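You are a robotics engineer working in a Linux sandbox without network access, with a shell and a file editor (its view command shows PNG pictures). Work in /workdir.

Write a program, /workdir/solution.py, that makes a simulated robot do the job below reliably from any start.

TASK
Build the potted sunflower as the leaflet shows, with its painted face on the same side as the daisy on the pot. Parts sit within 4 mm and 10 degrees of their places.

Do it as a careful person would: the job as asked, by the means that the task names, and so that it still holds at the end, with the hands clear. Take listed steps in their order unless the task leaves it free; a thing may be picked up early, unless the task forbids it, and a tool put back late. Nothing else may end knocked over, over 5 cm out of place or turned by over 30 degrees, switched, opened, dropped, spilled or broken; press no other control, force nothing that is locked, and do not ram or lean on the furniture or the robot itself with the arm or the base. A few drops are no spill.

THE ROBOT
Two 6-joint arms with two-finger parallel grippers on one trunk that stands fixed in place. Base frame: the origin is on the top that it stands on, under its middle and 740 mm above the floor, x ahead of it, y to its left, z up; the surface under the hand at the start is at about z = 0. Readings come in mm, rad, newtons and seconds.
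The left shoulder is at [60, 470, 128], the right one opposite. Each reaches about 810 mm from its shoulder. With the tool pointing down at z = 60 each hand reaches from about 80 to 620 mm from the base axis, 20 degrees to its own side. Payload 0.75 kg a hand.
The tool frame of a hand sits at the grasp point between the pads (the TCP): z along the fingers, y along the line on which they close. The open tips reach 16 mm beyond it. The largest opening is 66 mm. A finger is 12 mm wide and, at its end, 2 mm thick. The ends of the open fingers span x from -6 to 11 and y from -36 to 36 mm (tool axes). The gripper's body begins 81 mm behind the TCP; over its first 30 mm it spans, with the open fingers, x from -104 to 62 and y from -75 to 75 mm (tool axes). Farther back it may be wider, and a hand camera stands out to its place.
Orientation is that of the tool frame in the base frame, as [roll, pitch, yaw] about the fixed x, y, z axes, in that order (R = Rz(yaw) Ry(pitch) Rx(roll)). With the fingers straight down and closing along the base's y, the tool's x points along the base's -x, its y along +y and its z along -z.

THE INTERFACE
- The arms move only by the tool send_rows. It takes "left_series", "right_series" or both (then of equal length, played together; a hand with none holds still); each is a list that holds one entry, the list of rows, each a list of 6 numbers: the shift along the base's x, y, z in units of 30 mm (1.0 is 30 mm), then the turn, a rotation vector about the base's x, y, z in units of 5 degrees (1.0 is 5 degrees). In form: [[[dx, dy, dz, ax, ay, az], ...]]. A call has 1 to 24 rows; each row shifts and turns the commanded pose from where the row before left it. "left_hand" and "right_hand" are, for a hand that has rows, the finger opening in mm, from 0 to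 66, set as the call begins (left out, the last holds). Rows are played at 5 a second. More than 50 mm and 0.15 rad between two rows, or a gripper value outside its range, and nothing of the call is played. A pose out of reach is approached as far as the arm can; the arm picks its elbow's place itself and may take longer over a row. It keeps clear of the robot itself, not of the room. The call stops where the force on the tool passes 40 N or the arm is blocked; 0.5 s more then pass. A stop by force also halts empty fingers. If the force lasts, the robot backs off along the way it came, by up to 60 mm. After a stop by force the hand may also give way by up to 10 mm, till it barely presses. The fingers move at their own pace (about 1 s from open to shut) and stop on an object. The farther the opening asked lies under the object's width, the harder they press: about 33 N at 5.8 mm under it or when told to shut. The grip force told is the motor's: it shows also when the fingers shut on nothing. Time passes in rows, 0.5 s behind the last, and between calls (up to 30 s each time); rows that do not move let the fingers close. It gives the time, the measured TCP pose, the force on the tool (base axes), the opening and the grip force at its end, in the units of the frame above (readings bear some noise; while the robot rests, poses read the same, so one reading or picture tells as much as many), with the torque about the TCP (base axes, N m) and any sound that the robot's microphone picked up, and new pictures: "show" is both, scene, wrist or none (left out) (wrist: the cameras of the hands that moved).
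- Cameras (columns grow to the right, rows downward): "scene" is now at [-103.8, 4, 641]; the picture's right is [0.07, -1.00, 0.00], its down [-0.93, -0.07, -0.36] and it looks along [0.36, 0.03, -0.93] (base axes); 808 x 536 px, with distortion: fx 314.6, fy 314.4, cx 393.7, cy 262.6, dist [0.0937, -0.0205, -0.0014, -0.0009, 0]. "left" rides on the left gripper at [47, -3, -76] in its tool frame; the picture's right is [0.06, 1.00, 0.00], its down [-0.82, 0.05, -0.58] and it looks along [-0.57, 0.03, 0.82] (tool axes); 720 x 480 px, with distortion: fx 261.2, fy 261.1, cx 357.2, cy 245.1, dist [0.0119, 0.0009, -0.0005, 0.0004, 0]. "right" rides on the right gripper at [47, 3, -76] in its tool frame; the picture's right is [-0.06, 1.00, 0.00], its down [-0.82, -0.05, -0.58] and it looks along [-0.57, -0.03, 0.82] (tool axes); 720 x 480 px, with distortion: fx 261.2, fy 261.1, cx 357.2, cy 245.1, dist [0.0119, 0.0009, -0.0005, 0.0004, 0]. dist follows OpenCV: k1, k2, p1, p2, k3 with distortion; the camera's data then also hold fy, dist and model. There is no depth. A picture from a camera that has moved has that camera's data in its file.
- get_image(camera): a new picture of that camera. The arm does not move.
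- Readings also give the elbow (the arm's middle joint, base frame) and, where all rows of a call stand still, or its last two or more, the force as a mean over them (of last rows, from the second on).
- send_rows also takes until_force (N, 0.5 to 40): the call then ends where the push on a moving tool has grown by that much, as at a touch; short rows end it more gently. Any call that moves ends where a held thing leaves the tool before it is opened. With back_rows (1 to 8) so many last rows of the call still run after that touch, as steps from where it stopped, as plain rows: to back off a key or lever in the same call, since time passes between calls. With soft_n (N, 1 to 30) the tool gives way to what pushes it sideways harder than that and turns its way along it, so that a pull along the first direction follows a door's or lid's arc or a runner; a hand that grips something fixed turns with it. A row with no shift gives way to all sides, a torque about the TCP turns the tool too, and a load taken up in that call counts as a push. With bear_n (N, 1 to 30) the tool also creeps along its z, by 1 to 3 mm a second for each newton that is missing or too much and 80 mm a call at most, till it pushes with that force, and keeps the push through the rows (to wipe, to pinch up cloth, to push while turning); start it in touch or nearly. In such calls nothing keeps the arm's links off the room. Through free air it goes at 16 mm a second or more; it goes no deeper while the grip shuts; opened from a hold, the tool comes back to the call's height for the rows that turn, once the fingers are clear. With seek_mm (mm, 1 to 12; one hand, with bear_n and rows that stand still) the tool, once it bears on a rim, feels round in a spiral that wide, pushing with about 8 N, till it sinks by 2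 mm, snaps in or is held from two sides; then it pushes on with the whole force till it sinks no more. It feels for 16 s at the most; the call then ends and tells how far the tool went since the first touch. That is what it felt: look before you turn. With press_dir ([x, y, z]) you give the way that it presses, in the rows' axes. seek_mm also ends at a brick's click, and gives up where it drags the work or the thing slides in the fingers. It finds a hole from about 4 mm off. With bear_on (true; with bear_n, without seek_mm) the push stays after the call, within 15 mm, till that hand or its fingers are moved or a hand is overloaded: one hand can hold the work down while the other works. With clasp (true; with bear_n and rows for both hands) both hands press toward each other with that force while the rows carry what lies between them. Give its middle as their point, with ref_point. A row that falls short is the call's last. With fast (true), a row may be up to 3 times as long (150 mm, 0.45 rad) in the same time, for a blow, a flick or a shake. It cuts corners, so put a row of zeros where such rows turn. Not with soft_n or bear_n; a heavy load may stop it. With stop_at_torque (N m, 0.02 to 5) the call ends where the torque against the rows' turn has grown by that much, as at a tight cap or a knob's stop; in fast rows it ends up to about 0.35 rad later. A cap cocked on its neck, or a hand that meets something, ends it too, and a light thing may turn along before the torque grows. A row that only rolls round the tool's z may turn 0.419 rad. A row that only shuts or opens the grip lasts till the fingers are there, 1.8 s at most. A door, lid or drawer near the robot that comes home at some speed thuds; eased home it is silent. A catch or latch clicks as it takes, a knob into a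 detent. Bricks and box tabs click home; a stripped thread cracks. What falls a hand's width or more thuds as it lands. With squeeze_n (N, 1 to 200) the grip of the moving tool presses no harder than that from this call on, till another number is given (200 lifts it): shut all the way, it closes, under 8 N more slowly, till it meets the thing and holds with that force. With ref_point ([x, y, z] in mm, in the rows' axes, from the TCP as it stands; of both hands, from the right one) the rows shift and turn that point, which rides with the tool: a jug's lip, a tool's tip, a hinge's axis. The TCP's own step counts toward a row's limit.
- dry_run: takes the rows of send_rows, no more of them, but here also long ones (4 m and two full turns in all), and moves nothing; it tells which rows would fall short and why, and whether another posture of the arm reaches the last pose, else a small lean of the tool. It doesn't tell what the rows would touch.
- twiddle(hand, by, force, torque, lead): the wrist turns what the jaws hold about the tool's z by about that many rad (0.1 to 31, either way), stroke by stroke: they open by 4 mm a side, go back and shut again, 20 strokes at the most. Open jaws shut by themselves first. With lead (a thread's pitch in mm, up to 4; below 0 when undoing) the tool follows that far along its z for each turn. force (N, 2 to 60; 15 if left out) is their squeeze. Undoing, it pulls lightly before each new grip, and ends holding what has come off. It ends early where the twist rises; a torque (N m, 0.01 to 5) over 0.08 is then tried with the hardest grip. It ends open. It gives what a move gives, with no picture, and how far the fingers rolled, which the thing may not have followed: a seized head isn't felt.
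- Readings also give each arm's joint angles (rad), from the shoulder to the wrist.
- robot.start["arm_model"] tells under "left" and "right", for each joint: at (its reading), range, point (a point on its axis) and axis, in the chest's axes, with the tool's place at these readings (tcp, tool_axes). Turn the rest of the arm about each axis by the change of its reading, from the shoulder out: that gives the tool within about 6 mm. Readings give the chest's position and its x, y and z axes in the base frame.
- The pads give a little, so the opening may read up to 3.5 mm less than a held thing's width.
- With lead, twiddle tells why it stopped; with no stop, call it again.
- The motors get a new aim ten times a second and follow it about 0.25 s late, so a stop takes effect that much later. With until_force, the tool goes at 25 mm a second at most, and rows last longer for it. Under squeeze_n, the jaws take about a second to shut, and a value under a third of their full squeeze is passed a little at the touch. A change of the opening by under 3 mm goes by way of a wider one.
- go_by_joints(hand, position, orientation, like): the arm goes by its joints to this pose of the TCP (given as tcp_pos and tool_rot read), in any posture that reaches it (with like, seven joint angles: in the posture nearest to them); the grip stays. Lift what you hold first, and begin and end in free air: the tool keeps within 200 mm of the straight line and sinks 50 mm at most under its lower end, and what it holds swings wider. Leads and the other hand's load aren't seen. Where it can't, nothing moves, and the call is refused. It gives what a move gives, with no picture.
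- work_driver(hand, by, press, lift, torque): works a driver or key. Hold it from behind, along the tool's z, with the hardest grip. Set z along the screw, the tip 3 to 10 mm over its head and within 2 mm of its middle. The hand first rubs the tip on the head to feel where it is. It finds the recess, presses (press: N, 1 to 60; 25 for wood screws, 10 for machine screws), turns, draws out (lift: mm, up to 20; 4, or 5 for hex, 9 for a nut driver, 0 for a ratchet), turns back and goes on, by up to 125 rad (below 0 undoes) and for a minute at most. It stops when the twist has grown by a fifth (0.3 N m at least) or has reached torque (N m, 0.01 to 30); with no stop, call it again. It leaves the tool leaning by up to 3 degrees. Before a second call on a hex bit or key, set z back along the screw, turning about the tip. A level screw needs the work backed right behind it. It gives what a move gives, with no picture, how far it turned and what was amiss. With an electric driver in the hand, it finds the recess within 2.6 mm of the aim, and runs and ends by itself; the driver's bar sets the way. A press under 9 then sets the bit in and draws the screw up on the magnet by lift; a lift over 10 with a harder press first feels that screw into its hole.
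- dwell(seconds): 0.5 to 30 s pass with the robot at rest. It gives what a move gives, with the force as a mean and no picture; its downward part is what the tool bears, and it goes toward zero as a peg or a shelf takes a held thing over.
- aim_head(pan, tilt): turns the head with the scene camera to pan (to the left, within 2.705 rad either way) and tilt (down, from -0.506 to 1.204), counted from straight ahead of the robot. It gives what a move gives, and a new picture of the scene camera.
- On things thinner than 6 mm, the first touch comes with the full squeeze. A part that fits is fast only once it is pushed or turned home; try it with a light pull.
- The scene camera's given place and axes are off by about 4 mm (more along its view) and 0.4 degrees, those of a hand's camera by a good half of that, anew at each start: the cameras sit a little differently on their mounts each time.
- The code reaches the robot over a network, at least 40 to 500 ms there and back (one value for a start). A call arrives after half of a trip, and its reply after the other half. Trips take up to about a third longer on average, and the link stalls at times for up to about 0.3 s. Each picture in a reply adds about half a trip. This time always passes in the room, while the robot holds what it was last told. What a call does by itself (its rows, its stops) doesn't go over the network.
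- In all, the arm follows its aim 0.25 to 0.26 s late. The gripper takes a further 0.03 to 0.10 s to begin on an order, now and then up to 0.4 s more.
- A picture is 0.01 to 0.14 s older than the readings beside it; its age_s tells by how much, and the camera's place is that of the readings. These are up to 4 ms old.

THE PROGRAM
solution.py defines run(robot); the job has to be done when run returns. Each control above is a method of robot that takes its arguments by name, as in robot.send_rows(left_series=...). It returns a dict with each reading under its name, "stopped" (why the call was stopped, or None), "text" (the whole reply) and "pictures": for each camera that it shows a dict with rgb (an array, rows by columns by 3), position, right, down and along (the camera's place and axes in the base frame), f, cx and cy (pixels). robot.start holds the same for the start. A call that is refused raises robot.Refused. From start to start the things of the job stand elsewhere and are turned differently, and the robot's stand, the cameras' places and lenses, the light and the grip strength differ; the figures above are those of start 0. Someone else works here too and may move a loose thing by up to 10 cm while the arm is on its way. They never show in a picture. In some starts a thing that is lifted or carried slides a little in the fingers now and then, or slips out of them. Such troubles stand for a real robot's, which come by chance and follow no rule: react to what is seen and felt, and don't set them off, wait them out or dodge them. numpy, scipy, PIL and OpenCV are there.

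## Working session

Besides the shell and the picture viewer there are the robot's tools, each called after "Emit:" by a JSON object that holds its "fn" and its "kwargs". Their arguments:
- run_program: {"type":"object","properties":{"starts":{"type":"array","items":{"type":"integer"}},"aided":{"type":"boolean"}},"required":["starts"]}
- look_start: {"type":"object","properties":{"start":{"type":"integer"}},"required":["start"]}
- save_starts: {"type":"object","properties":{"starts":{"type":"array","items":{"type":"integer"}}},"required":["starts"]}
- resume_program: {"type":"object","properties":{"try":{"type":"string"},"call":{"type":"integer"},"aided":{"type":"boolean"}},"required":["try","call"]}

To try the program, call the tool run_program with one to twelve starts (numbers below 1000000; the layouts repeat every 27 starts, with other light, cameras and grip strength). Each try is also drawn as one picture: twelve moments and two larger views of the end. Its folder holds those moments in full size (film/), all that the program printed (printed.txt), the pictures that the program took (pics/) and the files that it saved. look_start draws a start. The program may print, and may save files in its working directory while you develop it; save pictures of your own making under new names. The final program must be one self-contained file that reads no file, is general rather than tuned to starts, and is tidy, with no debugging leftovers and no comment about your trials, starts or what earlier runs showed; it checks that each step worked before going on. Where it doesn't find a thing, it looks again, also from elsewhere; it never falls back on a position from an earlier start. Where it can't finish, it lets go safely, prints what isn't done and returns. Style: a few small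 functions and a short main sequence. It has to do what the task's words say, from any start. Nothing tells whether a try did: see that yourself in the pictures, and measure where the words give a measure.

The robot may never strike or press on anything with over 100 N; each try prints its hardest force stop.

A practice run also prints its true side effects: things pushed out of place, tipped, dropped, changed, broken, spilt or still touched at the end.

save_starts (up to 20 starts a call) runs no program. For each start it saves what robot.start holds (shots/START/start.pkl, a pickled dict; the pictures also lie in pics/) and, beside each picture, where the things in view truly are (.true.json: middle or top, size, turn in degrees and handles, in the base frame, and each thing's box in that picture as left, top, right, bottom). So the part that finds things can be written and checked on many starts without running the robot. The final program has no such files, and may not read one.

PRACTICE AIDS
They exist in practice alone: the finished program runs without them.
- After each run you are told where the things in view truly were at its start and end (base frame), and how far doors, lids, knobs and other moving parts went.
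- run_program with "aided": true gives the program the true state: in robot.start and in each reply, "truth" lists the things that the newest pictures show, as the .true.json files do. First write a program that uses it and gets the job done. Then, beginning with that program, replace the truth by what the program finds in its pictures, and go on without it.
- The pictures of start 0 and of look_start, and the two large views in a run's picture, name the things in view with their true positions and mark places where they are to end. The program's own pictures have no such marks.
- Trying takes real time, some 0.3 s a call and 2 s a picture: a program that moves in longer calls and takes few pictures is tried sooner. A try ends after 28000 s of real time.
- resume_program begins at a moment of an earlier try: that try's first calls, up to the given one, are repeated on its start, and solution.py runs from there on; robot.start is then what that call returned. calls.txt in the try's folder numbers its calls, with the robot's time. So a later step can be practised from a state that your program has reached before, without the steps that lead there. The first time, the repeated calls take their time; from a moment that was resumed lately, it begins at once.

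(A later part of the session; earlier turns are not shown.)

```bash
cd /workdir && cat src/g_build.py
```

```text
# ---------------------------------------------------------------- building

Hold = collections.namedtuple("Hold", "point headings width back turns worth slant", defaults=[3, pose()])
Step = collections.namedtuple("Step", "name base entry seat rests holds")
QUARTERS, HALVES = np.outer((0, 180, 90, 270), Z), np.outer((0, 180), Z)
STEPS = [   # the part's height in its base's frame at entry and when seated, how it may be put down, gripped and turned
    Step("stem", "pot", 72, 37, [93 * X],
         [Hold(height * Z, (0, 90, 180, 270), 10, back, QUARTERS) for back in (0, 4) for height in (105, 135, 80, 20)]),
    Step("leaf pair", "stem", 150, 62, [REST, 25 * (X + Y), 25 * (X - Y), 80 * X, 138 * X],
         [Hold(11.5 * Z, headings, 24, back, HALVES) for headings in ((0, 180), (-30, 30, 150, 210)) for back in (0, 4)]
         + [Hold((28 * side, 0, 13.4), (0, 180), 2.5, back, HALVES, 2, pose(-24 * side * Y) @ pose(90 * edge * X))
            for back in (3, 8) for side in (-1, 1) for edge in (-1, 1)]),
    Step("clip", "stem", 150, 134, [REST, 90 * Y, 104 * X, 180 * X],
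         [Hold(30 * Z, (0, 180), 15.5, 0, HALVES), Hold(30 * Z, (90, 270), 39.4, 3, HALVES, 2),
          Hold(10 * Z, range(0, 360, 30), 25.8, 3, HALVES, 1.5)]),
    Step("disc", "clip", 101, 83, [REST],
         [Hold(REST, (0, 180), 1.2, 6, [REST]),
          Hold(REST, (0, 180), 1.2, 6, np.outer((6, -6, 20, -20, 40, -40), Y), 0.5)]),
]
IN_HAND = [1.5, 6, 4, 3, 0.6, 3]      # a held part slides and turns between the pads, but hardly any other way
LET_GO = [2, 2, 2, 4, 4, 3]
STANDING = [0.1, 0.1, 1.5, 4, 4, 0.6]
HOVER = 20                            # how high a part waits over its entry


def gape(width):
    """How far the fingers open around a part."""
    return min(max(width + 16, 28), OPEN)


def seat_of(bench, step):
    return bench.things[step.base].pose() @ pose(shift=step.seat * Z)


def on_plant(bench, name):
    return name in bench.things and norm((bench.things[name].centre() - bench.things["pot"].centre())[:2]) < 20


def in_hand(bench, name):
    return name in bench.things and bench.things[name].arm is not None


def grasps(bench, step):
    """Yields ways to grip a part, the plainest first, each after a mark of up to 3 for the room that it leaves.

    A grasp that cannot seat the part gets under 0.5; it serves to put the part down in a better way.
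    """
    thing, seat = bench.things[step.name], seat_of(bench, step)
    arms = sorted(bench.arms, key=lambda arm: norm(arm.shoulder - thing.centre()))
    for hold, arm in itertools.product(step.holds, arms):
        here, there = Room(bench, arm, gape(hold.width)), Room(bench, arm, gape(hold.width), [thing])
        tools = [pose(shift=hold.point) @ hold.slant @ upright(heading, lean, REST) @ pose(shift=-PAD - hold.back * Z)
                 for heading in hold.headings for lean in range(-150, 151, 5)]
        for tool in sorted(tools, key=lambda tool: (thing.pose() @ tool)[2, 2] + tool[2, 2]):
            taking = thing.pose() @ tool
            fresh = all(norm(gap(taking, tried)) > 25 for tried in bench.tried)
            picking = min(here.comfort(taking, here.way_out(taking)) // 4, 3) / (1 if fresh else 4)
            for turn in hold.turns if picking > 0 else []:
                placing = there.comfort(seat @ pose(turn) @ tool, Z, step.entry - step.seat + HOVER + 12) // 4
                mark = min(picking, hold.worth, placing) if placing > 0 else (picking - tool[2, 2]) / 10
                yield mark, arm, hold, tool, turn


def strokes(bench, arm, thing):
    """Yields where the closed fingers begin and end a clear stroke against a lying part, toward open ground first."""
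    cloud, dice = moved(thing.pose(), thing.points()), bench.dice
    before, after, level = Room(bench, arm, 0), Room(bench, arm, 0, [thing]), cloud[:, 2].min() + 10
    around = after.tree.data[after.tree.data[:, 2] > level]
    for way in sorted(lathe((1, 0), sides=24), key=lambda way: -cdist(around, [thing.centre() + 30 * way]).min())[:12]:
        for heading, lean in dice.uniform((0, -40), (360, 40), (600, 2)):
            point = np.r_[dice.choice(cloud)[:2], level]
            tools = [upright(heading, lean, point + gone * way) @ pose(shift=-TIP) for gone in (-18, 0, 18, 36)]
            if all(after.comfort(tool, Z, 0) > 4 for tool in tools) and before.comfort(tools[0]) > 4:
                yield tools[0], tools[-1]


def shove(bench, thing):
    """Pushes a lying part out of a corner in which it cannot be gripped."""
    arm = nearer_arm(bench, thing)
    stroke = thing.centre()[2] < 60 and next(strokes(bench, arm, thing), None)
    if stroke:
        travel(bench, arm, arm.solve(Room(bench, arm).rise(stroke[0], Z)))
        arm.grip(0)
        if arm.glide(stroke[0], 10):
            arm.glide(stroke[1], 10)
        withdraw(bench, arm)


def choose_grasp(bench, step):
    """The arm, hold and tool pose to take a part by; turns the part's frame to the way it is to be seated."""
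    choice, thing = best_of(grasps(bench, step), 3), bench.things[step.name]
    if not choice:
        shove(bench, thing)
        raise Trouble(f"no grasp of the {step.name} leaves room")
    _, arm, hold, tool, turn = choice
    bench.things[step.name] = Thing(thing.shape, thing.pose() @ pose(-turn))
    bench.tried.append(thing.pose() @ tool)
    return arm, hold, pose(turn) @ tool


def pick(bench, step):
    """Takes a part up, and checks that it is in the hand."""
    park_both(bench)
    arm, hold, grasp = choose_grasp(bench, step)
    thing = bench.things[step.name]
    way = Room(bench, arm, gape(hold.width)).way_out(thing.pose() @ grasp)
    above = Room(bench, arm).rise(thing.pose() @ grasp, way)
    travel(bench, arm, arm.solve(above))
    arm.settle(above, 2, 5)
    if match(bench, bench.shoot(arm), {thing: [1, 1, 2, 2, 2, 1]}, 3) < 0.35:
        raise Trouble(f"the {step.name} was moved")
    tool = thing.pose() @ grasp
    arm.grip(gape(hold.width))
    if not arm.glide(pose(shift=2 * way) @ tool, 12):
        raise Trouble(f"the fingers met something above the {step.name}")
    arm.settle(tool)
    arm.grip(0)
    if not hold.width - 4.5 < arm.read("grip_width") < hold.width + 2:
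        arm.grip(gape(hold.width))
        raise Trouble(f"the fingers missed the {step.name}")
    frame = inv(arm.tool()) @ thing.pose()
    bench.things[step.name] = Thing(thing.shape, pose(shift=-moved(frame @ grasp, PAD)[1] * Y) @ frame, arm)
    withdraw(bench, arm)


def let_go(bench, name):
    """Loosens the grip first, so that the part comes to rest between the fingers, and then opens it."""
    thing = bench.things[name]
    bench.things[name], width = Thing(thing.shape, thing.pose()), thing.arm.read("grip_width")
    thing.arm.grip(min(width + 3.5, OPEN))
    thing.arm.grip(gape(width))


def prospect(bench, step, frame):
    """The mark of the best grasp that the held part would offer if it lay like this."""
    held, bench.things[step.name] = bench.things[step.name], Thing(KINDS[step.name][0], frame)
    choice, bench.things[step.name] = best_of(grasps(bench, step), 3), held
    return choice[0] if choice else 0


def free_spots(bench, step, tip, shot):
    """Yields poses over a free, plain spot of the bench into which the hand can bring its part, tipped like this."""
    held, dice = bench.things[step.name], bench.dice
    room = Room(bench, held.arm)
    for turn in [*step.holds[0].turns] * 600:
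        spot = np.r_[dice.uniform((60, -330), (330, 330)), 0]
        frame = pose(dice.uniform(0, 360) * Z, spot) @ resting(held.shape, tip, 12) @ pose(turn)
        around = shot.tint("dark", shot.pixels(spot + lathe((10, 0), (25, 0), (40, 0)))[None])
        if np.ptp(around) < 0.25 and room.comfort(frame @ inv(held.local())) > 12:
            yield frame


def set_down(bench, step):
    """Puts the held part where and how it offers the best new grasp, else on whatever is right below it."""
    held, shot = bench.things[step.name], bench.overview()
    frames = [frame for tip in step.rests for frame in itertools.islice(free_spots(bench, step, tip, shot), 8)]
    choice, arm = best_of(((prospect(bench, step, frame), frame) for frame in frames), 3), held.arm
    if choice:
        travel(bench, arm, arm.solve(lifted(choice[1], 18) @ inv(held.local())))
    arm.glide(lifted(arm.tool(), -arm.tool()[2, 3]), 5, 6)
    let_go(bench, step.name)
    withdraw(bench, arm)


def sight_in(bench, name, base, shots):
    """Fits a part and a thing below it to these pictures, so that each is known relative to the other."""
    part = bench.things[name]
    for shot in shots:
        if shot.arm is not shots[-1].arm:      # the two arms never quite agree
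            shot.slack.spread = loose(0.4, 3).spread
    spreads = {part: np.array(IN_HAND if part.arm else LET_GO, float), bench.things[base]: STANDING}
    if part.shape is DISC:
        spreads[part][1] = 0.01      # no turn about its own axis can be seen
    if match(bench, shots, spreads) < 0.45:
        raise Trouble(f"the {name} or the {base} is not where it should be")


def is_seated(bench, step, shots):
    """Whether these pictures show a part in its place; it cannot sit any lower than that.

    All the play in the plant adds up in the disc, so that is held against the pot, and strictly at first.
    """
    leeway = 2.6 + bench.setbacks / 8 if step.name == "disc" else 3.5
    if step.name == "disc":
        sight_in(bench, "disc", "pot", shots)
        restack(bench)
    else:
        sight_in(bench, step.name, step.base, shots)
    misses = [inv(seat_of(bench, step) @ pose(turn)) @ bench.things[step.name].pose() for turn in step.holds[0].turns]
    miss = min(misses, key=lambda miss: norm(turn_of(miss)))
    return norm(miss[:2, 3]) < leeway and miss[2, 3] < 3.2 and tilt_of(miss) < 2.8 and abs(yaw_of(miss)) < 7


def place(bench, step):
    """Brings the held part over its base, lines it up under the other hand's eye and pushes it home."""
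    held, base = bench.things[step.name], bench.things[step.base]
    arm, watcher, flat = held.arm, bench.other(held.arm), held.shape is DISC and held

    def tool_at(height):
        return base.pose() @ pose(shift=height * Z) @ inv(held.local())

    held.tries += not flat      # the disc cannot be put down on the bench, so its grasp is kept
    way = [arm.solve(tool_at(height)) for height in (step.entry + HOVER, step.entry, step.seat)]
    room = Room(bench, arm, without=[held])
    if held.tries > 2 or any(joints is None or room.clearance(joints) < 2 for joints in way):
        set_down(bench, step)
        raise Trouble(f"another grasp of the {step.name} is needed")
    travel(bench, arm, way[0])
    arm.settle(tool_at(step.entry + HOVER - 3), 2, 4)
    mouth, shots = moved(base.pose(), (step.entry - 60 * bool(flat)) * Z), []
    for bound in ([], way):
        shots.append(look(bench, watcher, mouth, 150, 30 if step.base == "pot" else 10, shots, 12, flat, bound=bound))
    sight_in(bench, step.name, step.base, shots + bench.shoot(arm))
    for _ in range(3):
        arm.glide(tool_at(step.entry + 5), 8)
        arm.settle(tool_at(step.entry + 4), 0.7, 2)
        sight_in(bench, step.name, step.base, shots + bench.shoot(watcher, arm))
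        arm.settle(tool_at(step.entry + 3), 0.45, 2)
        arm.glide(tool_at(step.entry - 12), 2, 7)
        if gap(tool_at(step.entry), arm.tool())[5] > 4:
            break
    else:
        raise Trouble(f"the {step.name} does not go in")
    arm.glide(tool_at(step.seat + 5), 7, 10)
    arm.glide(tool_at(step.seat - 3), 2, 7)
    let_go(bench, step.name)
    if flat:
        stand_up(bench, held, seat_of(bench, step))
    withdraw(bench, arm)


def lean_of(bench, seat):
    """By how many degrees the disc leans in its slot, as both hands see it."""
    slot, others = pose(shift=-50 * Z), [thing for thing in bench.things.values() if thing.shape is not DISC]
    frames = [seat @ slot @ pose(lean * X) @ inv(slot) for lean in (0, 2, -2, 4, -4)]
    quality, disc = best_of(fits(bench.shoot(*bench.arms), DISC, frames, others), 0.9)
    return abs(turn_of(inv(seat) @ disc.pose())[0]) * (quality > 0.45)


def stand_up(bench, held, seat):
    """The disc may tip over in the play of its slot; it is gripped upright and let go again till it stays so."""
    for _ in range(10):
        if lean_of(bench, seat) < 1.5:
            return
        held.arm.settle(seat @ inv(held.local()), 0.7, 2)
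        bench.things["disc"] = held
        held.arm.grip(0)
        let_go(bench, "disc")


def restack(bench):
    for step in STEPS[:len(bench.built)]:
        bench.things[step.name] = Thing(KINDS[step.name][0], seat_of(bench, step))


def follow_pot(bench):
    """Checks that the pot is still in its place; if it is not, finds it and the plant on it anew."""
    pot, shot = bench.things["pot"], bench.overview()
    score, shift = slide(shot, pot, layers(shot, bench.things.values()), 70)
    if score > 0.3 and norm(shift) < 3.5 and bench.steady:
        return
    bench.steady = False
    if score > 0.3:
        spot = shot.ground(shot.pixels(pot.centre()) + shift, pot.centre()[2])[0]
        bench.things["pot"] = Thing(POT, pose(shift=spot - pot.centre()) @ pot.pose())
    else:
        survey(bench, ["pot"], from_head=False)
    restack(bench)
    measure_pot(bench)
    restack(bench)
    bench.steady = True


def add(bench, step):
    """Gets one part onto the plant."""
    park_both(bench)
    follow_pot(bench)
    astray = [name for name in KINDS if name != "pot" and not on_plant(bench, name) and not in_hand(bench, name)]
    survey(bench, {step.name} & set(astray), astray, from_head=step.name in bench.things)
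    if not in_hand(bench, step.name):
        shots = locate(bench, step.name)
        if on_plant(bench, step.name) and is_seated(bench, step, shots):
            return
        pick(bench, step)
    place(bench, step)
    if not is_seated(bench, step, locate(bench, "disc") if step.name == "disc" else bench.shoot(*bench.arms)):
        raise Trouble(f"the {step.name} does not sit right")


def prepare(bench):
    """Finds everything and calibrates both arms."""
    survey(bench, [], ["leaflet"])
    park_both(bench)
    survey(bench, KINDS)
    sights = measure_pot(bench)
    survey(bench, ["stem"])
    tie_arms(bench, sights)
    find_wall(bench)


def clear_up(bench):
    for step in STEPS:
        if in_hand(bench, step.name):
            set_down(bench, step)
    park_both(bench)


def still_held(bench, thing):
    """The opening tells whether a part is between the fingers; for a thin one it takes a picture."""
    if thing.arm.read("grip_width") > 3:
        return True
    return match(bench, bench.shoot(thing.arm), {thing: [1, 0.01, 3, 1, 1, 1]}, 1) > 0.4


def recover(bench):
    """Notes a part that has left the fingers, and gets both hands out from among the things."""
    for name, thing in bench.things.items():
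        if thing.arm and not still_held(bench, thing):
            bench.things[name] = Thing(thing.shape, thing.pose())
    for arm in bench.arms:
        if arm.read("grip_width") < OPEN - 5:
            withdraw(bench, arm)


def persist(bench, job, *arguments):
    """Does a job, trying again after any trouble; tells whether it got done."""
    for setbacks in range(8):
        bench.setbacks = setbacks
        try:
            recover(bench)
            job(bench, *arguments)
            return True
        except (Trouble, ValueError, cv2.error) as trouble:
            print(trouble)
    return False


def run(robot):
    bench = Bench(robot)
    if persist(bench, prepare):
        for step in STEPS:
            if not persist(bench, add, step):
                break
            bench.built.append(step.name)
            restack(bench)
    persist(bench, clear_up)
    left_over = [step.name for step in STEPS[len(bench.built):]]
    print(f"not built in: {', '.join(left_over)}" if left_over else "the sunflower is built")
```

```bash
cd /workdir && cat src/e_plan.py; cat tools/mosaic.py; cat tools/build.sh
```

```text
# ---------------------------------------------------------------- moving among the things

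OPEN = 66
FINGER_SKIN, HAND_SKIN = skin(fingers(0)[2:], 4), skin(HAND, 10)
LIMB_SKIN = skin([(0, None, block(*[(-40, 40)] * 3, bevel=20))], 18)


class Bench:
    """The robot, and what is known of the things in front of it."""

    def __init__(self, robot):
        self.robot, self.reading, self.dice = robot, robot.start, np.random.default_rng(0)
        self.arms = self.left, self.right = Arm(self, "left"), Arm(self, "right")
        self.casts = {camera: cast_of(picture) for camera, picture in robot.start["pictures"].items()}
        self.things, self.built = {"robot": Thing(MAST + SHOULDERS, pose())}, []
        self.tried = []                        # the tool's poses in the grasps chosen so far
        self.walls = np.array([680, 595])      # the walls stand beyond these x and y
        self.head = loose(0.4, 4)              # how the head's camera lies off its reading
        self.steady = True                     # whether the pot is known to be where it was measured
        self.setbacks = 0                      # how often the job at hand has gone wrong

    def other(self, arm):
        return self.left if arm is self.right else self.right

    def load(self, arm):
        return [thing for thing in self.things.values() if thing.arm is arm]

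    def call(self, control, **arguments):
        """Calls the robot and keeps its readings; a call that is cut short is trouble."""
        try:
            self.reading = getattr(self.robot, control)(**arguments)
        except self.robot.Refused as refusal:
            raise Trouble(f"a call was refused: {refusal}") from refusal
        if self.reading["stopped"] or "out of reach" in self.reading["text"]:
            for arm in self.arms:
                arm.command = arm.joints()
                if f"{arm.side} hand out of reach" in self.reading["text"]:
                    arm.barred = np.vstack([arm.barred, arm.joints()])
            raise Trouble(self.reading["stopped"] or "a pose was out of reach")

    def shot(self, camera, arm=None):
        return Shot(self.reading["pictures"][camera], self.reading, self.arms, arm, self.casts[camera])

    def shoot(self, *arms):
        """A picture from the camera of each of these hands."""
        self.call("send_rows", **{arm.side + "_series": [[[0] * 6]] for arm in arms}, show="wrist")
        return [self.shot(arm.side, arm) for arm in arms]

    def overview(self):
        self.call("aim_head", pan=0.0, tilt=1.1)
        shot = self.shot("scene")
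        shot.slack = self.head
        return shot


def nearer_arm(bench, thing):
    return bench.left if thing.centre()[1] > 0 else bench.right


def hand_points(bench, arm, opening=None, without=()):
    """Points of an arm's load, fingers and hand, in its tool frame."""
    apart = Y * (arm.read("grip_width") if opening is None else opening) / 2
    return np.vstack([moved(thing.local(), thing.points()) for thing in bench.load(arm) if thing not in without]
                     + [(FINGER_SKIN + apart) * [1, side, 1] for side in (-1, 1)] + [HAND_SKIN])


def bulk(bench, arm, joints):
    """Points of a whole arm at these joint angles."""
    tool, _, elbow, wrist = arm.posture(joints)
    limbs = np.vstack([np.linspace(arm.shoulder, elbow, 6), np.linspace(elbow, wrist, 6)])
    return np.vstack([moved(tool, hand_points(bench, arm))] + [LIMB_SKIN + limb for limb in limbs])


class Room:
    """What one arm has to keep clear of: the things, and the other arm where it is and where it is bound."""
    ALONG = np.linspace(0, 1, 8)[:, None]

    def __init__(self, bench, arm, opening=None, without=(), bound=()):
        other, self.arm, self.walls = bench.other(arm), arm, bench.walls
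        things = [thing for thing in bench.things.values() if not thing.arm and thing not in without]
        self.tree = cKDTree(np.vstack([moved(thing.pose(), thing.points()) for thing in things]
                                      + [bulk(bench, other, joints) for joints in [other.joints(), *bound]]),
                            leafsize=32, compact_nodes=False, balanced_tree=False)
        self.hand = hand_points(bench, arm, opening, without)
        self.body = np.arange(len(self.hand)) >= len(self.hand) - len(HAND_SKIN)
        self.cells, self.cell_of = np.unique(np.round(self.hand / 20) * 20, axis=0, return_inverse=True)

    def distances(self, points, limit):
        return np.minimum(self.tree.query(points, distance_upper_bound=limit)[0], points[:, 2] + 3)

    def clearance(self, joints, enough=20, fine=1.0):
        """The arm's least distance from anything, up to enough; that of fingers and load is multiplied by fine."""
        tool, axes, elbow, wrist = self.arm.posture(joints)
        cells, (x, y, _), upper = moved(tool, self.cells), axes[1], elbow - self.arm.shoulder
        near = (self.distances(cells, enough + 24) < enough + 24)[self.cell_of.ravel()]
        hand = self.distances(moved(tool, self.hand[near]), enough + 6)
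        heel = elbow[1] + 0.2 * x * upper[2] + 38 * abs(y) + 12      # the back corner of the upper arm
        return min(np.where(self.body[near], hand - 6, hand * fine).min(initial=enough),
                   self.distances(elbow + self.ALONG * (wrist - elbow), enough + 48).min() - 48,
                   cdist(cells, elbow - self.ALONG * upper).min() - 65,
                   (self.walls - cells[:, :2]).min() - 10, 5 * (self.walls[1] - heel),
                   (wrist - self.arm.shoulder) @ [y, -x, 0] - 110,
                   span(self.arm.barred, joints).min(initial=np.inf) - 30)

    def way_out(self, tool):
        """The direction in which open fingers leave a part: upward if there is room, else back along themselves."""
        above, back = self.comfort(tool), -tool[:3, 2]
        return Z if above >= 8 or 0 < above >= self.comfort(tool, back) else back

    def rise(self, tool, way):
        """The first pose along a straight way at which the arm is well clear, else the clearest one that it reaches."""
        poses = [(gone, pose(shift=gone * way) @ tool) for gone in range(10, 160, 10)]
        poses = itertools.takewhile(lambda each: self.arm.solve(each[1]) is not None, poses)
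        marked = ((min(0.6 * gone, self.clearance(self.arm.solve(at)) + gone / 100), at) for gone, at in poses)
        best = best_of(marked, 17.5)
        return best[1] if best else tool

    def comfort(self, tool, way=Z, headroom=36):
        """How much room the arm has, from things and from its joints' limits, on its way down to a pose."""
        room = 16
        for height in np.linspace(0, headroom, headroom // 12 + 1):
            joints = self.arm.solve(pose(shift=height * way) @ tool)
            if joints is None or room < 4:
                return -1
            room = min(room, self.clearance(joints, 16, 2.5), 3 + 80 * min(*joints - Arm.LOWEST, *Arm.HIGHEST - joints))
        return room


def route(bench, room, goal, margin, trials):
    """Joint angles that lead to the goal clear of everything, or None; ways are grown from both ends."""
    arm, ends = room.arm, np.array([room.arm.joints(), goal])
    tight, trees = [room.clearance(end, margin + 2) - 2 for end in ends], [[[end]] for end in ends]

    def clear(a, b):
        way = bench.dice.permutation(np.linspace(a, b, int(span(a, b) / 15) + 2))
        return all(room.clearance(at, margin) >= min(margin, *(tight + 0.15 * span(ends, at))) for at in way)

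    for trial in range(trials):
        own, others = trees[trial % 2], trees[1 - trial % 2]
        way = own[bench.dice.integers(len(own))]
        if trial:
            tool, (up, back) = arm.true(way[-1]), bench.dice.uniform(-30, 110, 2).clip(0)
            via = way[-1] + arm.toward(lifted(tool @ pose(shift=-back * Z), up), way[-1])
            way = way + [np.clip(bench.dice.normal(via, min(0.2, 0.005 * trial)), Arm.LOWEST + 0.2, Arm.HIGHEST)]
            if not clear(*way[-2:]):
                continue
            own.append(way)
        for other in sorted(others, key=lambda other: span(other[-1], way[-1]))[:2]:
            if clear(way[-1], other[-1]):
                corners = other + way[::-1] if trial % 2 else way + other[::-1]
                for index in range(len(corners) - 2, 0, -1):
                    if clear(corners[index - 1], corners[index + 1]):
                        del corners[index]
                return corners[1:]
    return None


def travel(bench, arm, goal):
    """Takes the arm to these joint angles."""
    room = Room(bench, arm)
    corners = goal is not None and (route(bench, room, goal, 20, 300) or route(bench, room, goal, 10, 500))
    if not corners:
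        raise Trouble(f"the {arm.side} arm finds no clear way")
    arm.follow(corners)


def withdraw(bench, arm):
    """Lifts the hand straight out from among the things, gently at first if it holds something."""
    room, tool = Room(bench, arm), arm.tool()
    if bench.load(arm):
        top = room.rise(tool, Z)
        if not arm.glide(lifted(tool, min(28, gap(top, tool)[5])), 6, 22):
            raise Trouble(f"the {arm.side} hand is held down")
        arm.glide(top, 15, 22)
    else:
        arm.glide(Room(bench, arm, OPEN).rise(tool, room.way_out(tool)), 15, 22)
        arm.grip(OPEN)


def upright(heading, lean, point):
    """A tool pose with the fingers down, swung by the lean toward the heading."""
    return pose(heading * Z, point) @ pose((180 - lean) * Y)


def park(bench, arm):
    """Takes the arm out of the way and out of the head's view of the things."""
    goal = arm.solve(upright(0, 0, (310, np.sign(arm.shoulder[1]) * 440, 290)))
    if span(goal, arm.joints()) > 60:
        travel(bench, arm, goal)


def park_both(bench):
    for arm in sorted(bench.arms, key=lambda arm: len(bench.load(arm))):
        park(bench, arm)


def viewpoints(dice, point, distance, elevation, seen, flat, rolled):
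    """Yields camera poses that face a point, each after its cost; sides that were seen before cost more."""
    sides = [shot.camera()[:2, 3] - point[:2] for shot in seen]
    for _ in range(700):
        heading, roll = dice.uniform(-180, 180, 2)
        farther, steeper = abs(dice.normal(0, 55)), dice.normal(0, 14)
        apart = [abs((heading - np.degrees(np.arctan2(-y, -x)) + 180) % 360 - 180) for x, y in sides]
        cost = farther / 40 + abs(steeper) / 12 + abs(roll - rolled) / 120
        cost -= min([80] + [min(angle, 200 - angle) for angle in apart]) / 20
        if flat:
            cost += max(0, 40 - abs((heading - yaw_of(flat.pose()) + 90) % 180 - 90)) / 5
        toward = pose(heading * Z, point) @ pose((90 + elevation + steeper) * Y)
        yield cost, toward @ pose(roll * Z, (0, 0, -distance - farther))


def look(bench, arm, point, distance, elevation, seen=(), margin=15, flat=None, rolled=0, bound=()):
    """Takes a picture of a point from about this distance and elevation, from another side than before.

    A flat thing is not to be seen edge-on, and the place has to be out of the way of where the other arm is bound.
    """
    room, staying, ways = Room(bench, arm), Room(bench, arm, bound=bound), 0
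    for _, ray in sorted(viewpoints(bench.dice, point, distance, elevation, seen, flat, rolled), key=first):
        joints = arm.solve(ray @ pose(20 * Y) @ pose(shift=-CAMERA))
        roomy = ways < 8 and joints is not None and staying.clearance(joints, margin) >= margin
        if roomy and room.distances(np.linspace(ray[:3, 3], point, 12)[:7], 16).min() > 15:
            corners, ways = route(bench, room, joints, margin + 5, 80), ways + 1
            if corners:
                arm.follow(corners)
                return bench.shoot(arm)[0]
    raise Trouble(f"the {arm.side} hand finds no place to look from")
import sys,cv2,numpy as np
# mosaic.py out cols scale [crop x0,y0,x1,y1|-] files...
out,cols,sc,crop=sys.argv[1],int(sys.argv[2]),float(sys.argv[3]),sys.argv[4]
ims=[]
for f in sys.argv[5:]:
    im=cv2.imread(f)
    if crop!='-':
        x0,y0,x1,y1=map(int,crop.split(',')); im=im[y0:y1,x0:x1]
    im=cv2.resize(im,None,fx=sc,fy=sc,interpolation=cv2.INTER_CUBIC if sc>1 else cv2.INTER_AREA)
    if ims and im.shape!=ims[0].shape: im=cv2.resize(im,ims[0].shape[1::-1])
    p=f.split('/'); cv2.putText(im,(p[1][:14]+' ' if len(p)>2 else '')+p[-1][:-4],(4,14),0,0.45,(0,0,255),1); ims.append(im)
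while len(ims)%cols: ims.append(np.zeros_like(ims[0]))
cv2.imwrite(out,np.vstack([np.hstack(ims[i:i+cols]) for i in range(0,len(ims),cols)]))
#!/bin/bash
cd /workdir; cat src/*.py > solution.py; for f in "$@"; do echo >> solution.py; cat $f >> solution.py; done; python -m py_compile solution.py && wc -l solution.py
```

```bash
cd /workdir && R=runs/038_start81014; python tools/mosaic.py tmp/m_81014.png 3 0.7 - $R/pics/202_right.png $R/pics/206_right.png $R/pics/210_right.png $R/pics/215_right.png $R/pics/236_right.png $R/pics/240_right.png $R/pics/243_right.png $R/pics/271_right.png $R/pics/277_right.png; sed -n 178,215p $R/calls.txt; ls $R/film; cat tools/replay.py | head -60
```

```text
178 400.0 s send_rows
179 401.7 s send_rows
180 411.1 s send_rows
181 413.0 s send_rows
182 414.2 s send_rows
183 417.2 s send_rows
184 418.6 s send_rows
185 419.8 s send_rows
186 421.1 s send_rows
187 422.3 s send_rows
188 423.5 s send_rows
189 424.7 s send_rows
190 425.9 s send_rows
191 427.3 s send_rows
192 428.5 s send_rows
193 429.7 s send_rows
194 432.6 s send_rows
195 438.2 s send_rows
196 440.1 s send_rows
197 441.6 s aim_head
198 443.3 s aim_head
199 447.5 s send_rows
200 449.0 s send_rows
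201 450.2 s send_rows
202 456.3 s send_rows
203 458.3 s send_rows
204 460.5 s send_rows
205 461.7 s send_rows
206 464.2 s send_rows
207 465.8 s send_rows
208 467.0 s send_rows
209 472.5 s send_rows
210 474.5 s send_rows
211 482.7 s send_rows
212 484.4 s send_rows
213 487.3 s send_rows
214 488.4 s send_rows
215 489.6 s send_rows
00_0s.png
01_50s.png
02_112s.png
03_196s.png
04_302s.png
05_438s.png
06_507s.png
07_586s.png
08_643s.png
09_837s.png
10_944s.png
11_1118s.png
exec(open('/workdir/tools/shape.py').read())
import re,time
np.set_printoptions(precision=1)
NAMES={'pot':'daisy pot','stem':'square stem','leaf pair':'leaf pair','clip':'disc clip','disc':'sunflower disc'}
class Run:
    def __init__(s,d):
        s.R=R=pickle.load(open(d+'/log.pkl','rb')); s.L=L=open(d+'/log.txt').read(); s.b=b=FakeBench(R[0]); b.left,b.right=b.arms; b.dice=np.random.default_rng(0); b.things={}
        line=[l for l in L.split('\n') if 'fit tie_arms' in l or 'fit measure_pot' in l][-1]
        v=[np.array(x.split(),float) for x in re.findall(r'\[([-\d. ]+)\]',line)[-4:]]
        b.left.offsets.value,b.left.mount.value,b.right.offsets.value,b.right.mount.value=v
        s.off=np.array((['0 0 0']+re.findall(r'(?:tie_arms|measure_pot) \[\] \S+  pot\[([-\d. ]+)\]',L))[-1].split(),float)*[1,1,0]
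    def truth(s,c):
        T={}
        for r in s.R[:c+1]:
            for t in r.get('truth') or []: T[t['name']]=t
        return {k:T[v] for k,v in NAMES.items() if v in T}
    def shots(s,c,n):
        out=[]
        for i in range(c,0,-1):
            for a in s.b.arms:
                if a.side in (s.R[i].get('pictures') or {}): out.append(Shot(s.R[i]['pictures'][a.side],s.R[i],s.b.arms,a,cast_of(s.R[0]['pictures'][a.side])))
            if len(out)>=n: break
        s.b.reading=s.R[c]; return out[::-1]
    def events(s,pat): return [int(c) for c in re.findall(r'\[(\d+) \d+s\] '+pat,s.L)]
```

View /workdir/tmp/m_81014.png

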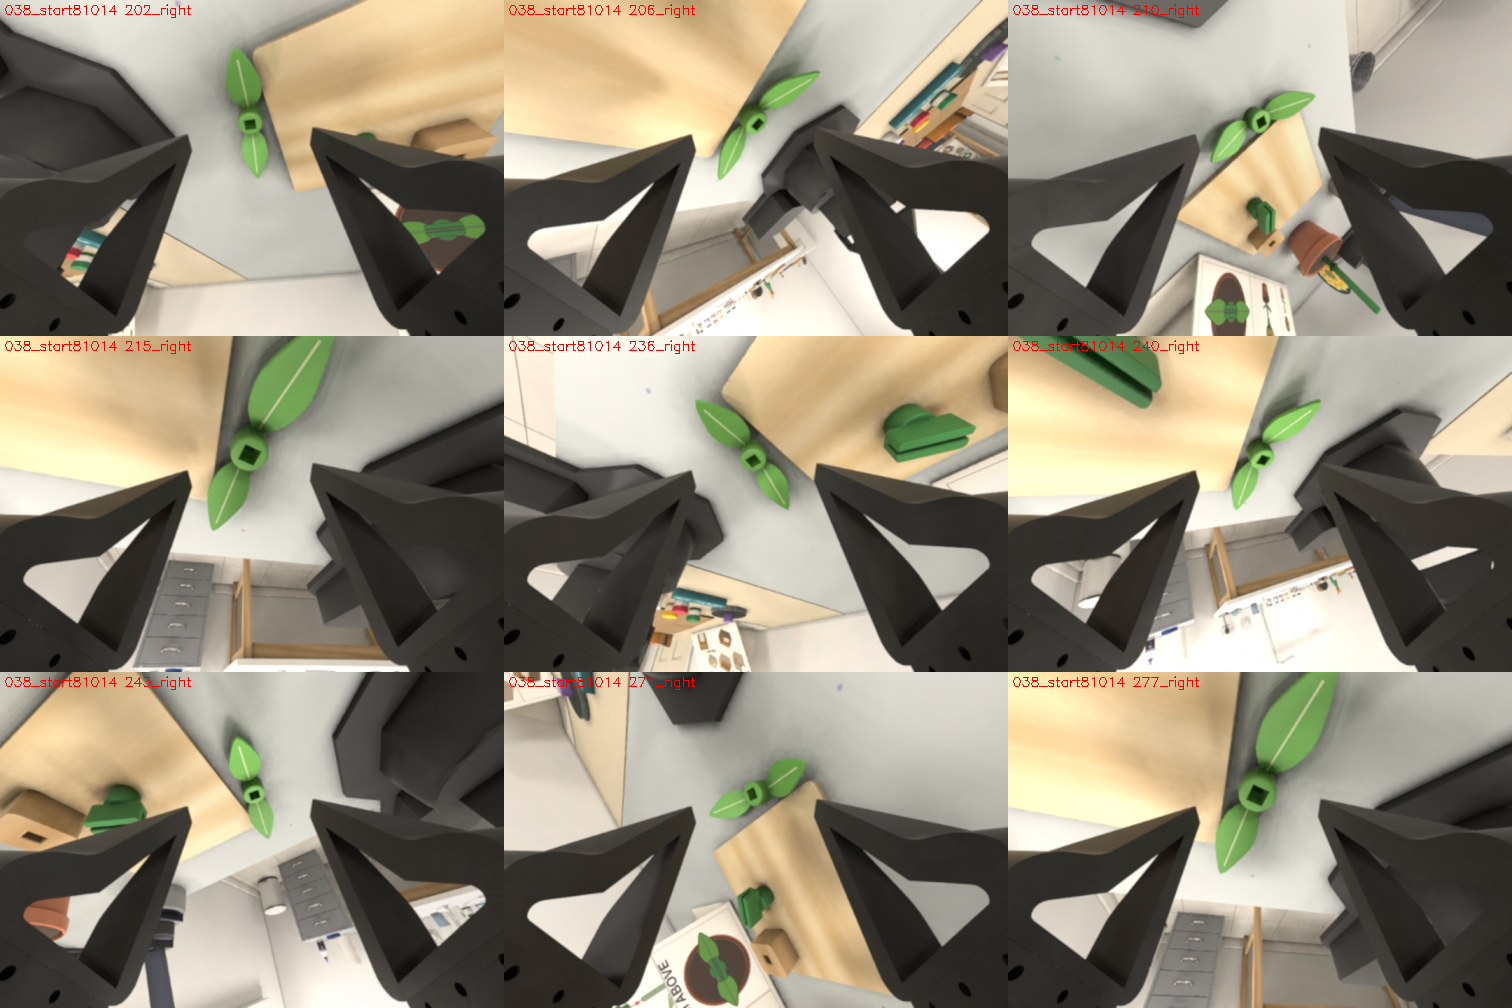

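```bash
cd /workdir && cat src/f_find.py
```

```text
# ---------------------------------------------------------------- finding the things

def resting(shape, turn, level=4):
    """The pose of a shape that is turned over like this and lies on a level."""
    frame = pose(turn)
    return lifted(frame, level - min(moved(frame, corners)[:, 2].min() for _, _, corners in shape))


def lying(shape, turns, spacing):
    return [(resting(shape, turn), range(0, 360 if norm(turn) % 180 else 180, spacing)) for turn in turns]


KINDS = {   # name: shape, tint of its patch, and the poses and yaws in which it may stand or lie
    "leaflet": (LEAFLET, "clay", [(pose(), range(-126, -53, 3))]),
    "pot": (POT, "clay", [(pose(), [0])]),
    "disc": (DISC, "yellow", [(pose(shift=70 * Z), range(-180, 0, 8))]),
    "leaf pair": (LEAVES, "green", lying(LEAVES, [REST, 24 * Y, 80 * X, 138 * X], 12)),
    "stem": (STEM, "green", [(resting(STEM, REST, 11), [0, 45])] + lying(STEM, [93 * X], 8)),
    "clip": (CLIP, "green", lying(CLIP, [REST, 71 * Y, 104 * X, 90 * Y, 180 * X], 20)),
}
ON_BENCH = [0.01, 0.01, 30, 8, 8, 0.01]      # spreads of a pose: three turns in degrees, then three shifts


def share(counts):
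    """What part of the outline in view lies on edges."""
    total, matched = np.sum(counts, axis=0)
    return matched / max(total, 30)


def match(bench, shots, spreads, starts=8):
    """Fits things, each within its spread, to pictures; starts afresh while the worst one fits poorly."""
    sights, best = [(shot, thing) for shot in shots for thing in spreads], (-1, [])
    guesses = [thing.doubt(Guess(spread)) for thing, spread in spreads.items()]
    unknowns = guesses + [shot.slack for shot in shots]
    for _ in range(starts):
        counts = fit(sights, guesses, bench.things.values(), reaches=(12, 8, 6, 4, 3, 2, 2))
        shares = [share(counts[index::len(guesses)]) for index in range(len(guesses))]
        best = max(best, (min(shares), [guess.value.copy() for guess in unknowns]), key=first)
        if min(shares) > 0.6:
            break
        guess = guesses[np.argmin(shares)]
        guess.value = bench.dice.normal(0, 1.5 * guess.spread)
    for guess, value in zip(unknowns, best[1]):
        guess.value = value * (best[0] > 0.45)
    return best[0]


def record(bench, name, thing):
    """Notes where a thing is, and with it the stand that it is still in."""
    bench.things[name], frame = thing, thing.pose()
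    if name == "stem" and tilt_of(frame) < 10 and frame[2, 3] < 20:
        bench.things["board"] = Thing(BOARD, pose(((yaw_of(frame) + 45) % 90 - 45) * Z, frame[:3, 3] * [1, 1, 0]))
    if name == "disc" and abs(frame[2, 3] - 70) < 10:
        bench.things["holder"] = Thing(HOLDER, pose(yaw_of(frame) * Z, frame[:3, 3] * [1, 1, 0]))


def wide_views(bench, from_head):
    """Pictures of the bench, as many as are asked for: from the head and from the free hands."""
    if from_head:
        yield bench.overview()
    for x, y in ((150, -200), (150, 200), (150, 0), (0, -150), (0, 150), (330, -330), (330, 300)):
        arm = bench.left if y > 0 else bench.right
        if not bench.load(arm):
            shot = look(bench, arm, np.array([x, y, 0.0]), 380, 75, margin=35)
            park(bench, arm)
            yield shot
    yield bench.overview()


def survey(bench, wanted, others=(), from_head=True):
    """Finds things roughly, and looks on from elsewhere till the wanted ones are among them."""
    missing = [name for name in KINDS if name in wanted or name in others]
    for shot in wide_views(bench, from_head):
        for name in list(missing):
            known = [thing for key, thing in bench.things.items() if key not in missing or key == "leaflet" != name]
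            found = candidates(shot, *KINDS[name], known)
            if found and found[0][0] > 0.42:
                record(bench, name, Thing(KINDS[name][0], found[0][1]))
                missing.remove(name)
        if not set(wanted) & set(missing):
            return
    raise Trouble(f"not to be seen: {', '.join(missing)}")


def sight_fingers(bench, arm):
    """Fits the place of a hand's camera to the fingers that it sees; the best of several starts counts."""
    shot, results = bench.shoot(arm)[0], []
    sights = [(shot, shot.hands[bench.arms.index(arm)])]
    for shift in 5 * np.vstack([np.eye(3), -np.eye(3)]):
        arm.offsets.value, arm.mount.value = np.zeros(6), np.r_[REST, shift]
        results.append((fit(sights, [arm.mount], reaches=(16, 10, 6, 4, 2))[0, 1], arm.mount.value))
    arm.mount.value = max(results, key=first)[1]
    return sights


def circle_pot(bench, arm):
    """Looks at the pot from all round; returns what was sighted, with a first fit of the arm's errors."""
    pot, own, misses = bench.things["pot"], [], 0
    sights = sight_fingers(bench, arm) if arm.unknown else []
    for distance, elevation, rolled in ((260, 60, 0), (230, 40, 0), (210, 65, 70), (210, 30, -50),
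                                        (150, 80, 0), (200, 30, 50), (190, 60, -90), (200, 25, 150)):
        margin = 35 - 5 * min(len(own), 3)
        shot = look(bench, arm, pot.centre() - 20 * Z, distance, elevation, own[-2:], margin, rolled=rolled)
        if aim(shot, pot, 70 if len(own) < 4 else 25, 3) > 0.4:
            own.append(shot)
            sights.append((shot, pot))
            fit(sights, arm.unknown, bench.things.values(), reaches=(8, 5, 3))
        elif (misses := misses + 1) > 1 or len(own) > 2:
            raise Trouble("the pot is not where it was seen")
    park(bench, arm)
    return sights


def daisy_turn(bench, shots):
    """By how many degrees the daisy lies off the pot's -y; if the wall looks plain, it is on the unseen side."""
    pot, turns = bench.things["pot"], np.arange(-180, 180, 2)
    outward = np.c_[np.sin(np.radians(turns)), -np.cos(np.radians(turns)), 0 * turns]
    wall = moved(pot.pose(), [outward * (38.7 + height / 6) + height * Z for height in (8, 53, *range(20, 44, 2))])
    normals, white, weight = (outward - Z / 6) @ pot.pose()[:3, :3].T, 0.1, 0.3
    for shot in shots:
        rays, pixels = shot.camera()[:3, 3] - wall, shot.pixels(wall)
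        clay = shot.tint("clay", pixels)
        facing = np.maximum((rays * normals).sum(2) / norm(rays, axis=2) - 0.2, 0) * clay[0] * clay[1]
        facing *= sample(layers(shot, bench.things.values()), pixels, cv2.INTER_NEAREST) == POT[0][0]
        white, weight = white + (facing * (1 - clay))[2:].sum(0), weight + facing[2:].sum(0)
    profile = gaussian_filter1d(white / weight, 5, mode="wrap")
    best = np.argmax(profile)
    if profile[best] < np.roll(profile, -best)[25:-25].max() + 0.15:
        raise Trouble("the daisy is not to be seen")
    return turns[best]


def measure_pot(bench):
    """Finds the pot's pose and the daisy's side exactly, and any unknown errors of the arms; returns the sights."""
    pot, sights = bench.things["pot"], circle_pot(bench, bench.left) + circle_pot(bench, bench.right)
    shots, errors = [shot for shot, thing in sights if thing is pot], bench.left.unknown + bench.right.unknown
    fit(sights, [pot.doubt(Guess(ON_BENCH))] + errors, bench.things.values(), reaches=(4, 3, 2))
    hole = Thing(POT[2:], pot.pose() @ pose(daisy_turn(bench, shots) * Z))
    spin = hole.doubt(Guess([0.01, 0.01, 30, 0.01, 0.01, 0.01]))
    fit([(shot, hole) for shot in shots], [spin], bench.things.values(), reaches=[2] * 8)
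    pot.doubt(Guess(ON_BENCH))
    pot.frame = hole.pose()
    counts = fit(sights, [pot.guess] + errors, bench.things.values(), reaches=(3, 2, 2, 2))
    if sum(share([count]) < 0.55 for count in counts) > 2 or aim(bench.overview(), pot, 8) < 0.3:
        raise Trouble("the pictures of the pot do not agree")
    return sights


def tie_arms(bench, sights):
    """Makes both arms agree about the stem as well, which fixes how each of them is turned about the pot."""
    pot, stem = bench.things["pot"], bench.things["stem"]
    marks = [(shot, stem) for shot, thing in sights if thing is pot]
    guesses = [pot.guess, stem.doubt(Guess([1, 1, 30, 8, 8, 3]))] + bench.left.unknown + bench.right.unknown
    counts = fit(marks + sights, guesses, bench.things.values(), reaches=(12, 8, 6, 4, 3, 2))
    if min(map(share, np.array_split(counts[:len(marks)], 2))) < 0.5:
        fit(sights, guesses, bench.things.values(), reaches=(4, 3, 2))
    bench.left.unknown = bench.right.unknown = []
    aim(bench.overview(), pot, 8)


def find_wall(bench):
    """Finds the dark seam between the bench and the wall on the left."""
    shot, ys = bench.shoot(bench.left)[0], np.arange(560, 700)
    strip = np.array([[[x, y, 0] for y in ys] for x in range(200, 360, 5)])
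    profile = np.median(shot.tint("dark", shot.pixels(strip)), axis=0)
    ridge = gaussian_filter1d(profile, 2) - gaussian_filter1d(profile, 12)
    if ridge.max() > 0.05:
        bench.walls[1] = ys[np.argmax(ridge)] - 5


def shows_face(shots, disc):
    """Whether the disc's -y side is the one with the yellow petals."""
    petals, votes = moved(disc.pose() @ pose(90 * X), lathe((30, 0), (36, 0), (42, 0))), 0
    for shot in shots:
        eye = moved(inv(disc.pose()), shot.camera()[:3, 3])
        votes -= eye[1] / norm(eye) * (shot.tint("yellow", shot.pixels(petals)[None]).mean() - 0.4)
    return votes > 0


def fits(shots, shape, frames, others):
    """Fits a shape to pictures from each of these poses; yields the share of its outline that fits, and the thing."""
    for frame in frames:
        thing = Thing(shape, frame)
        guess = thing.doubt(Guess([15, 0.01 if shape is DISC else 15, 15, 10, 10, 10]))
        yield share(fit([(shot, thing) for shot in shots], [guess], others, reaches=(16, 12, 8, 6, 4, 3, 2, 2))), thing


def locate(bench, name):
    """Finds a part's pose exactly, from a few pictures of the nearer hand's camera."""
    shape, rough, shots = KINDS[name][0], bench.things[name], []
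    arm = nearer_arm(bench, rough)
    park(bench, bench.other(arm))
    for elevation in (60, 40, 50):
        distance = 140 if shape is CLIP else 180
        shots.append(look(bench, arm, rough.centre(), distance, elevation, shots, flat=shape is DISC and rough))
        shots[-1].slack = loose(0.2, 0.8)
    del bench.things[name]
    others = list(bench.things.values())
    seen = (frame for shot in shots for _, frame in candidates(shot, *KINDS[name], others)[:3])
    _, thing = best_of(fits(shots, shape, itertools.chain([rough.pose()], seen), others), 0.8)
    turns = [pose(spin * Z) for spin in (0, 30, -30, 90)]
    if shape is STEM and tilt_of(thing.pose()) > 10:      # only the collar tells its two ends apart
        turns.append(pose(180 * X, 2 * thing.middle))
    quality, thing = best_of(fits(shots, shape, [thing.pose() @ turn for turn in turns], others), 1)
    if quality < 0.55:
        raise Trouble(f"the {name} is not where it was seen")
    flip = 180 * (shape is DISC and not shows_face(shots, thing))
    record(bench, name, Thing(shape, thing.pose() @ pose(flip * Z)))
    return shots
```

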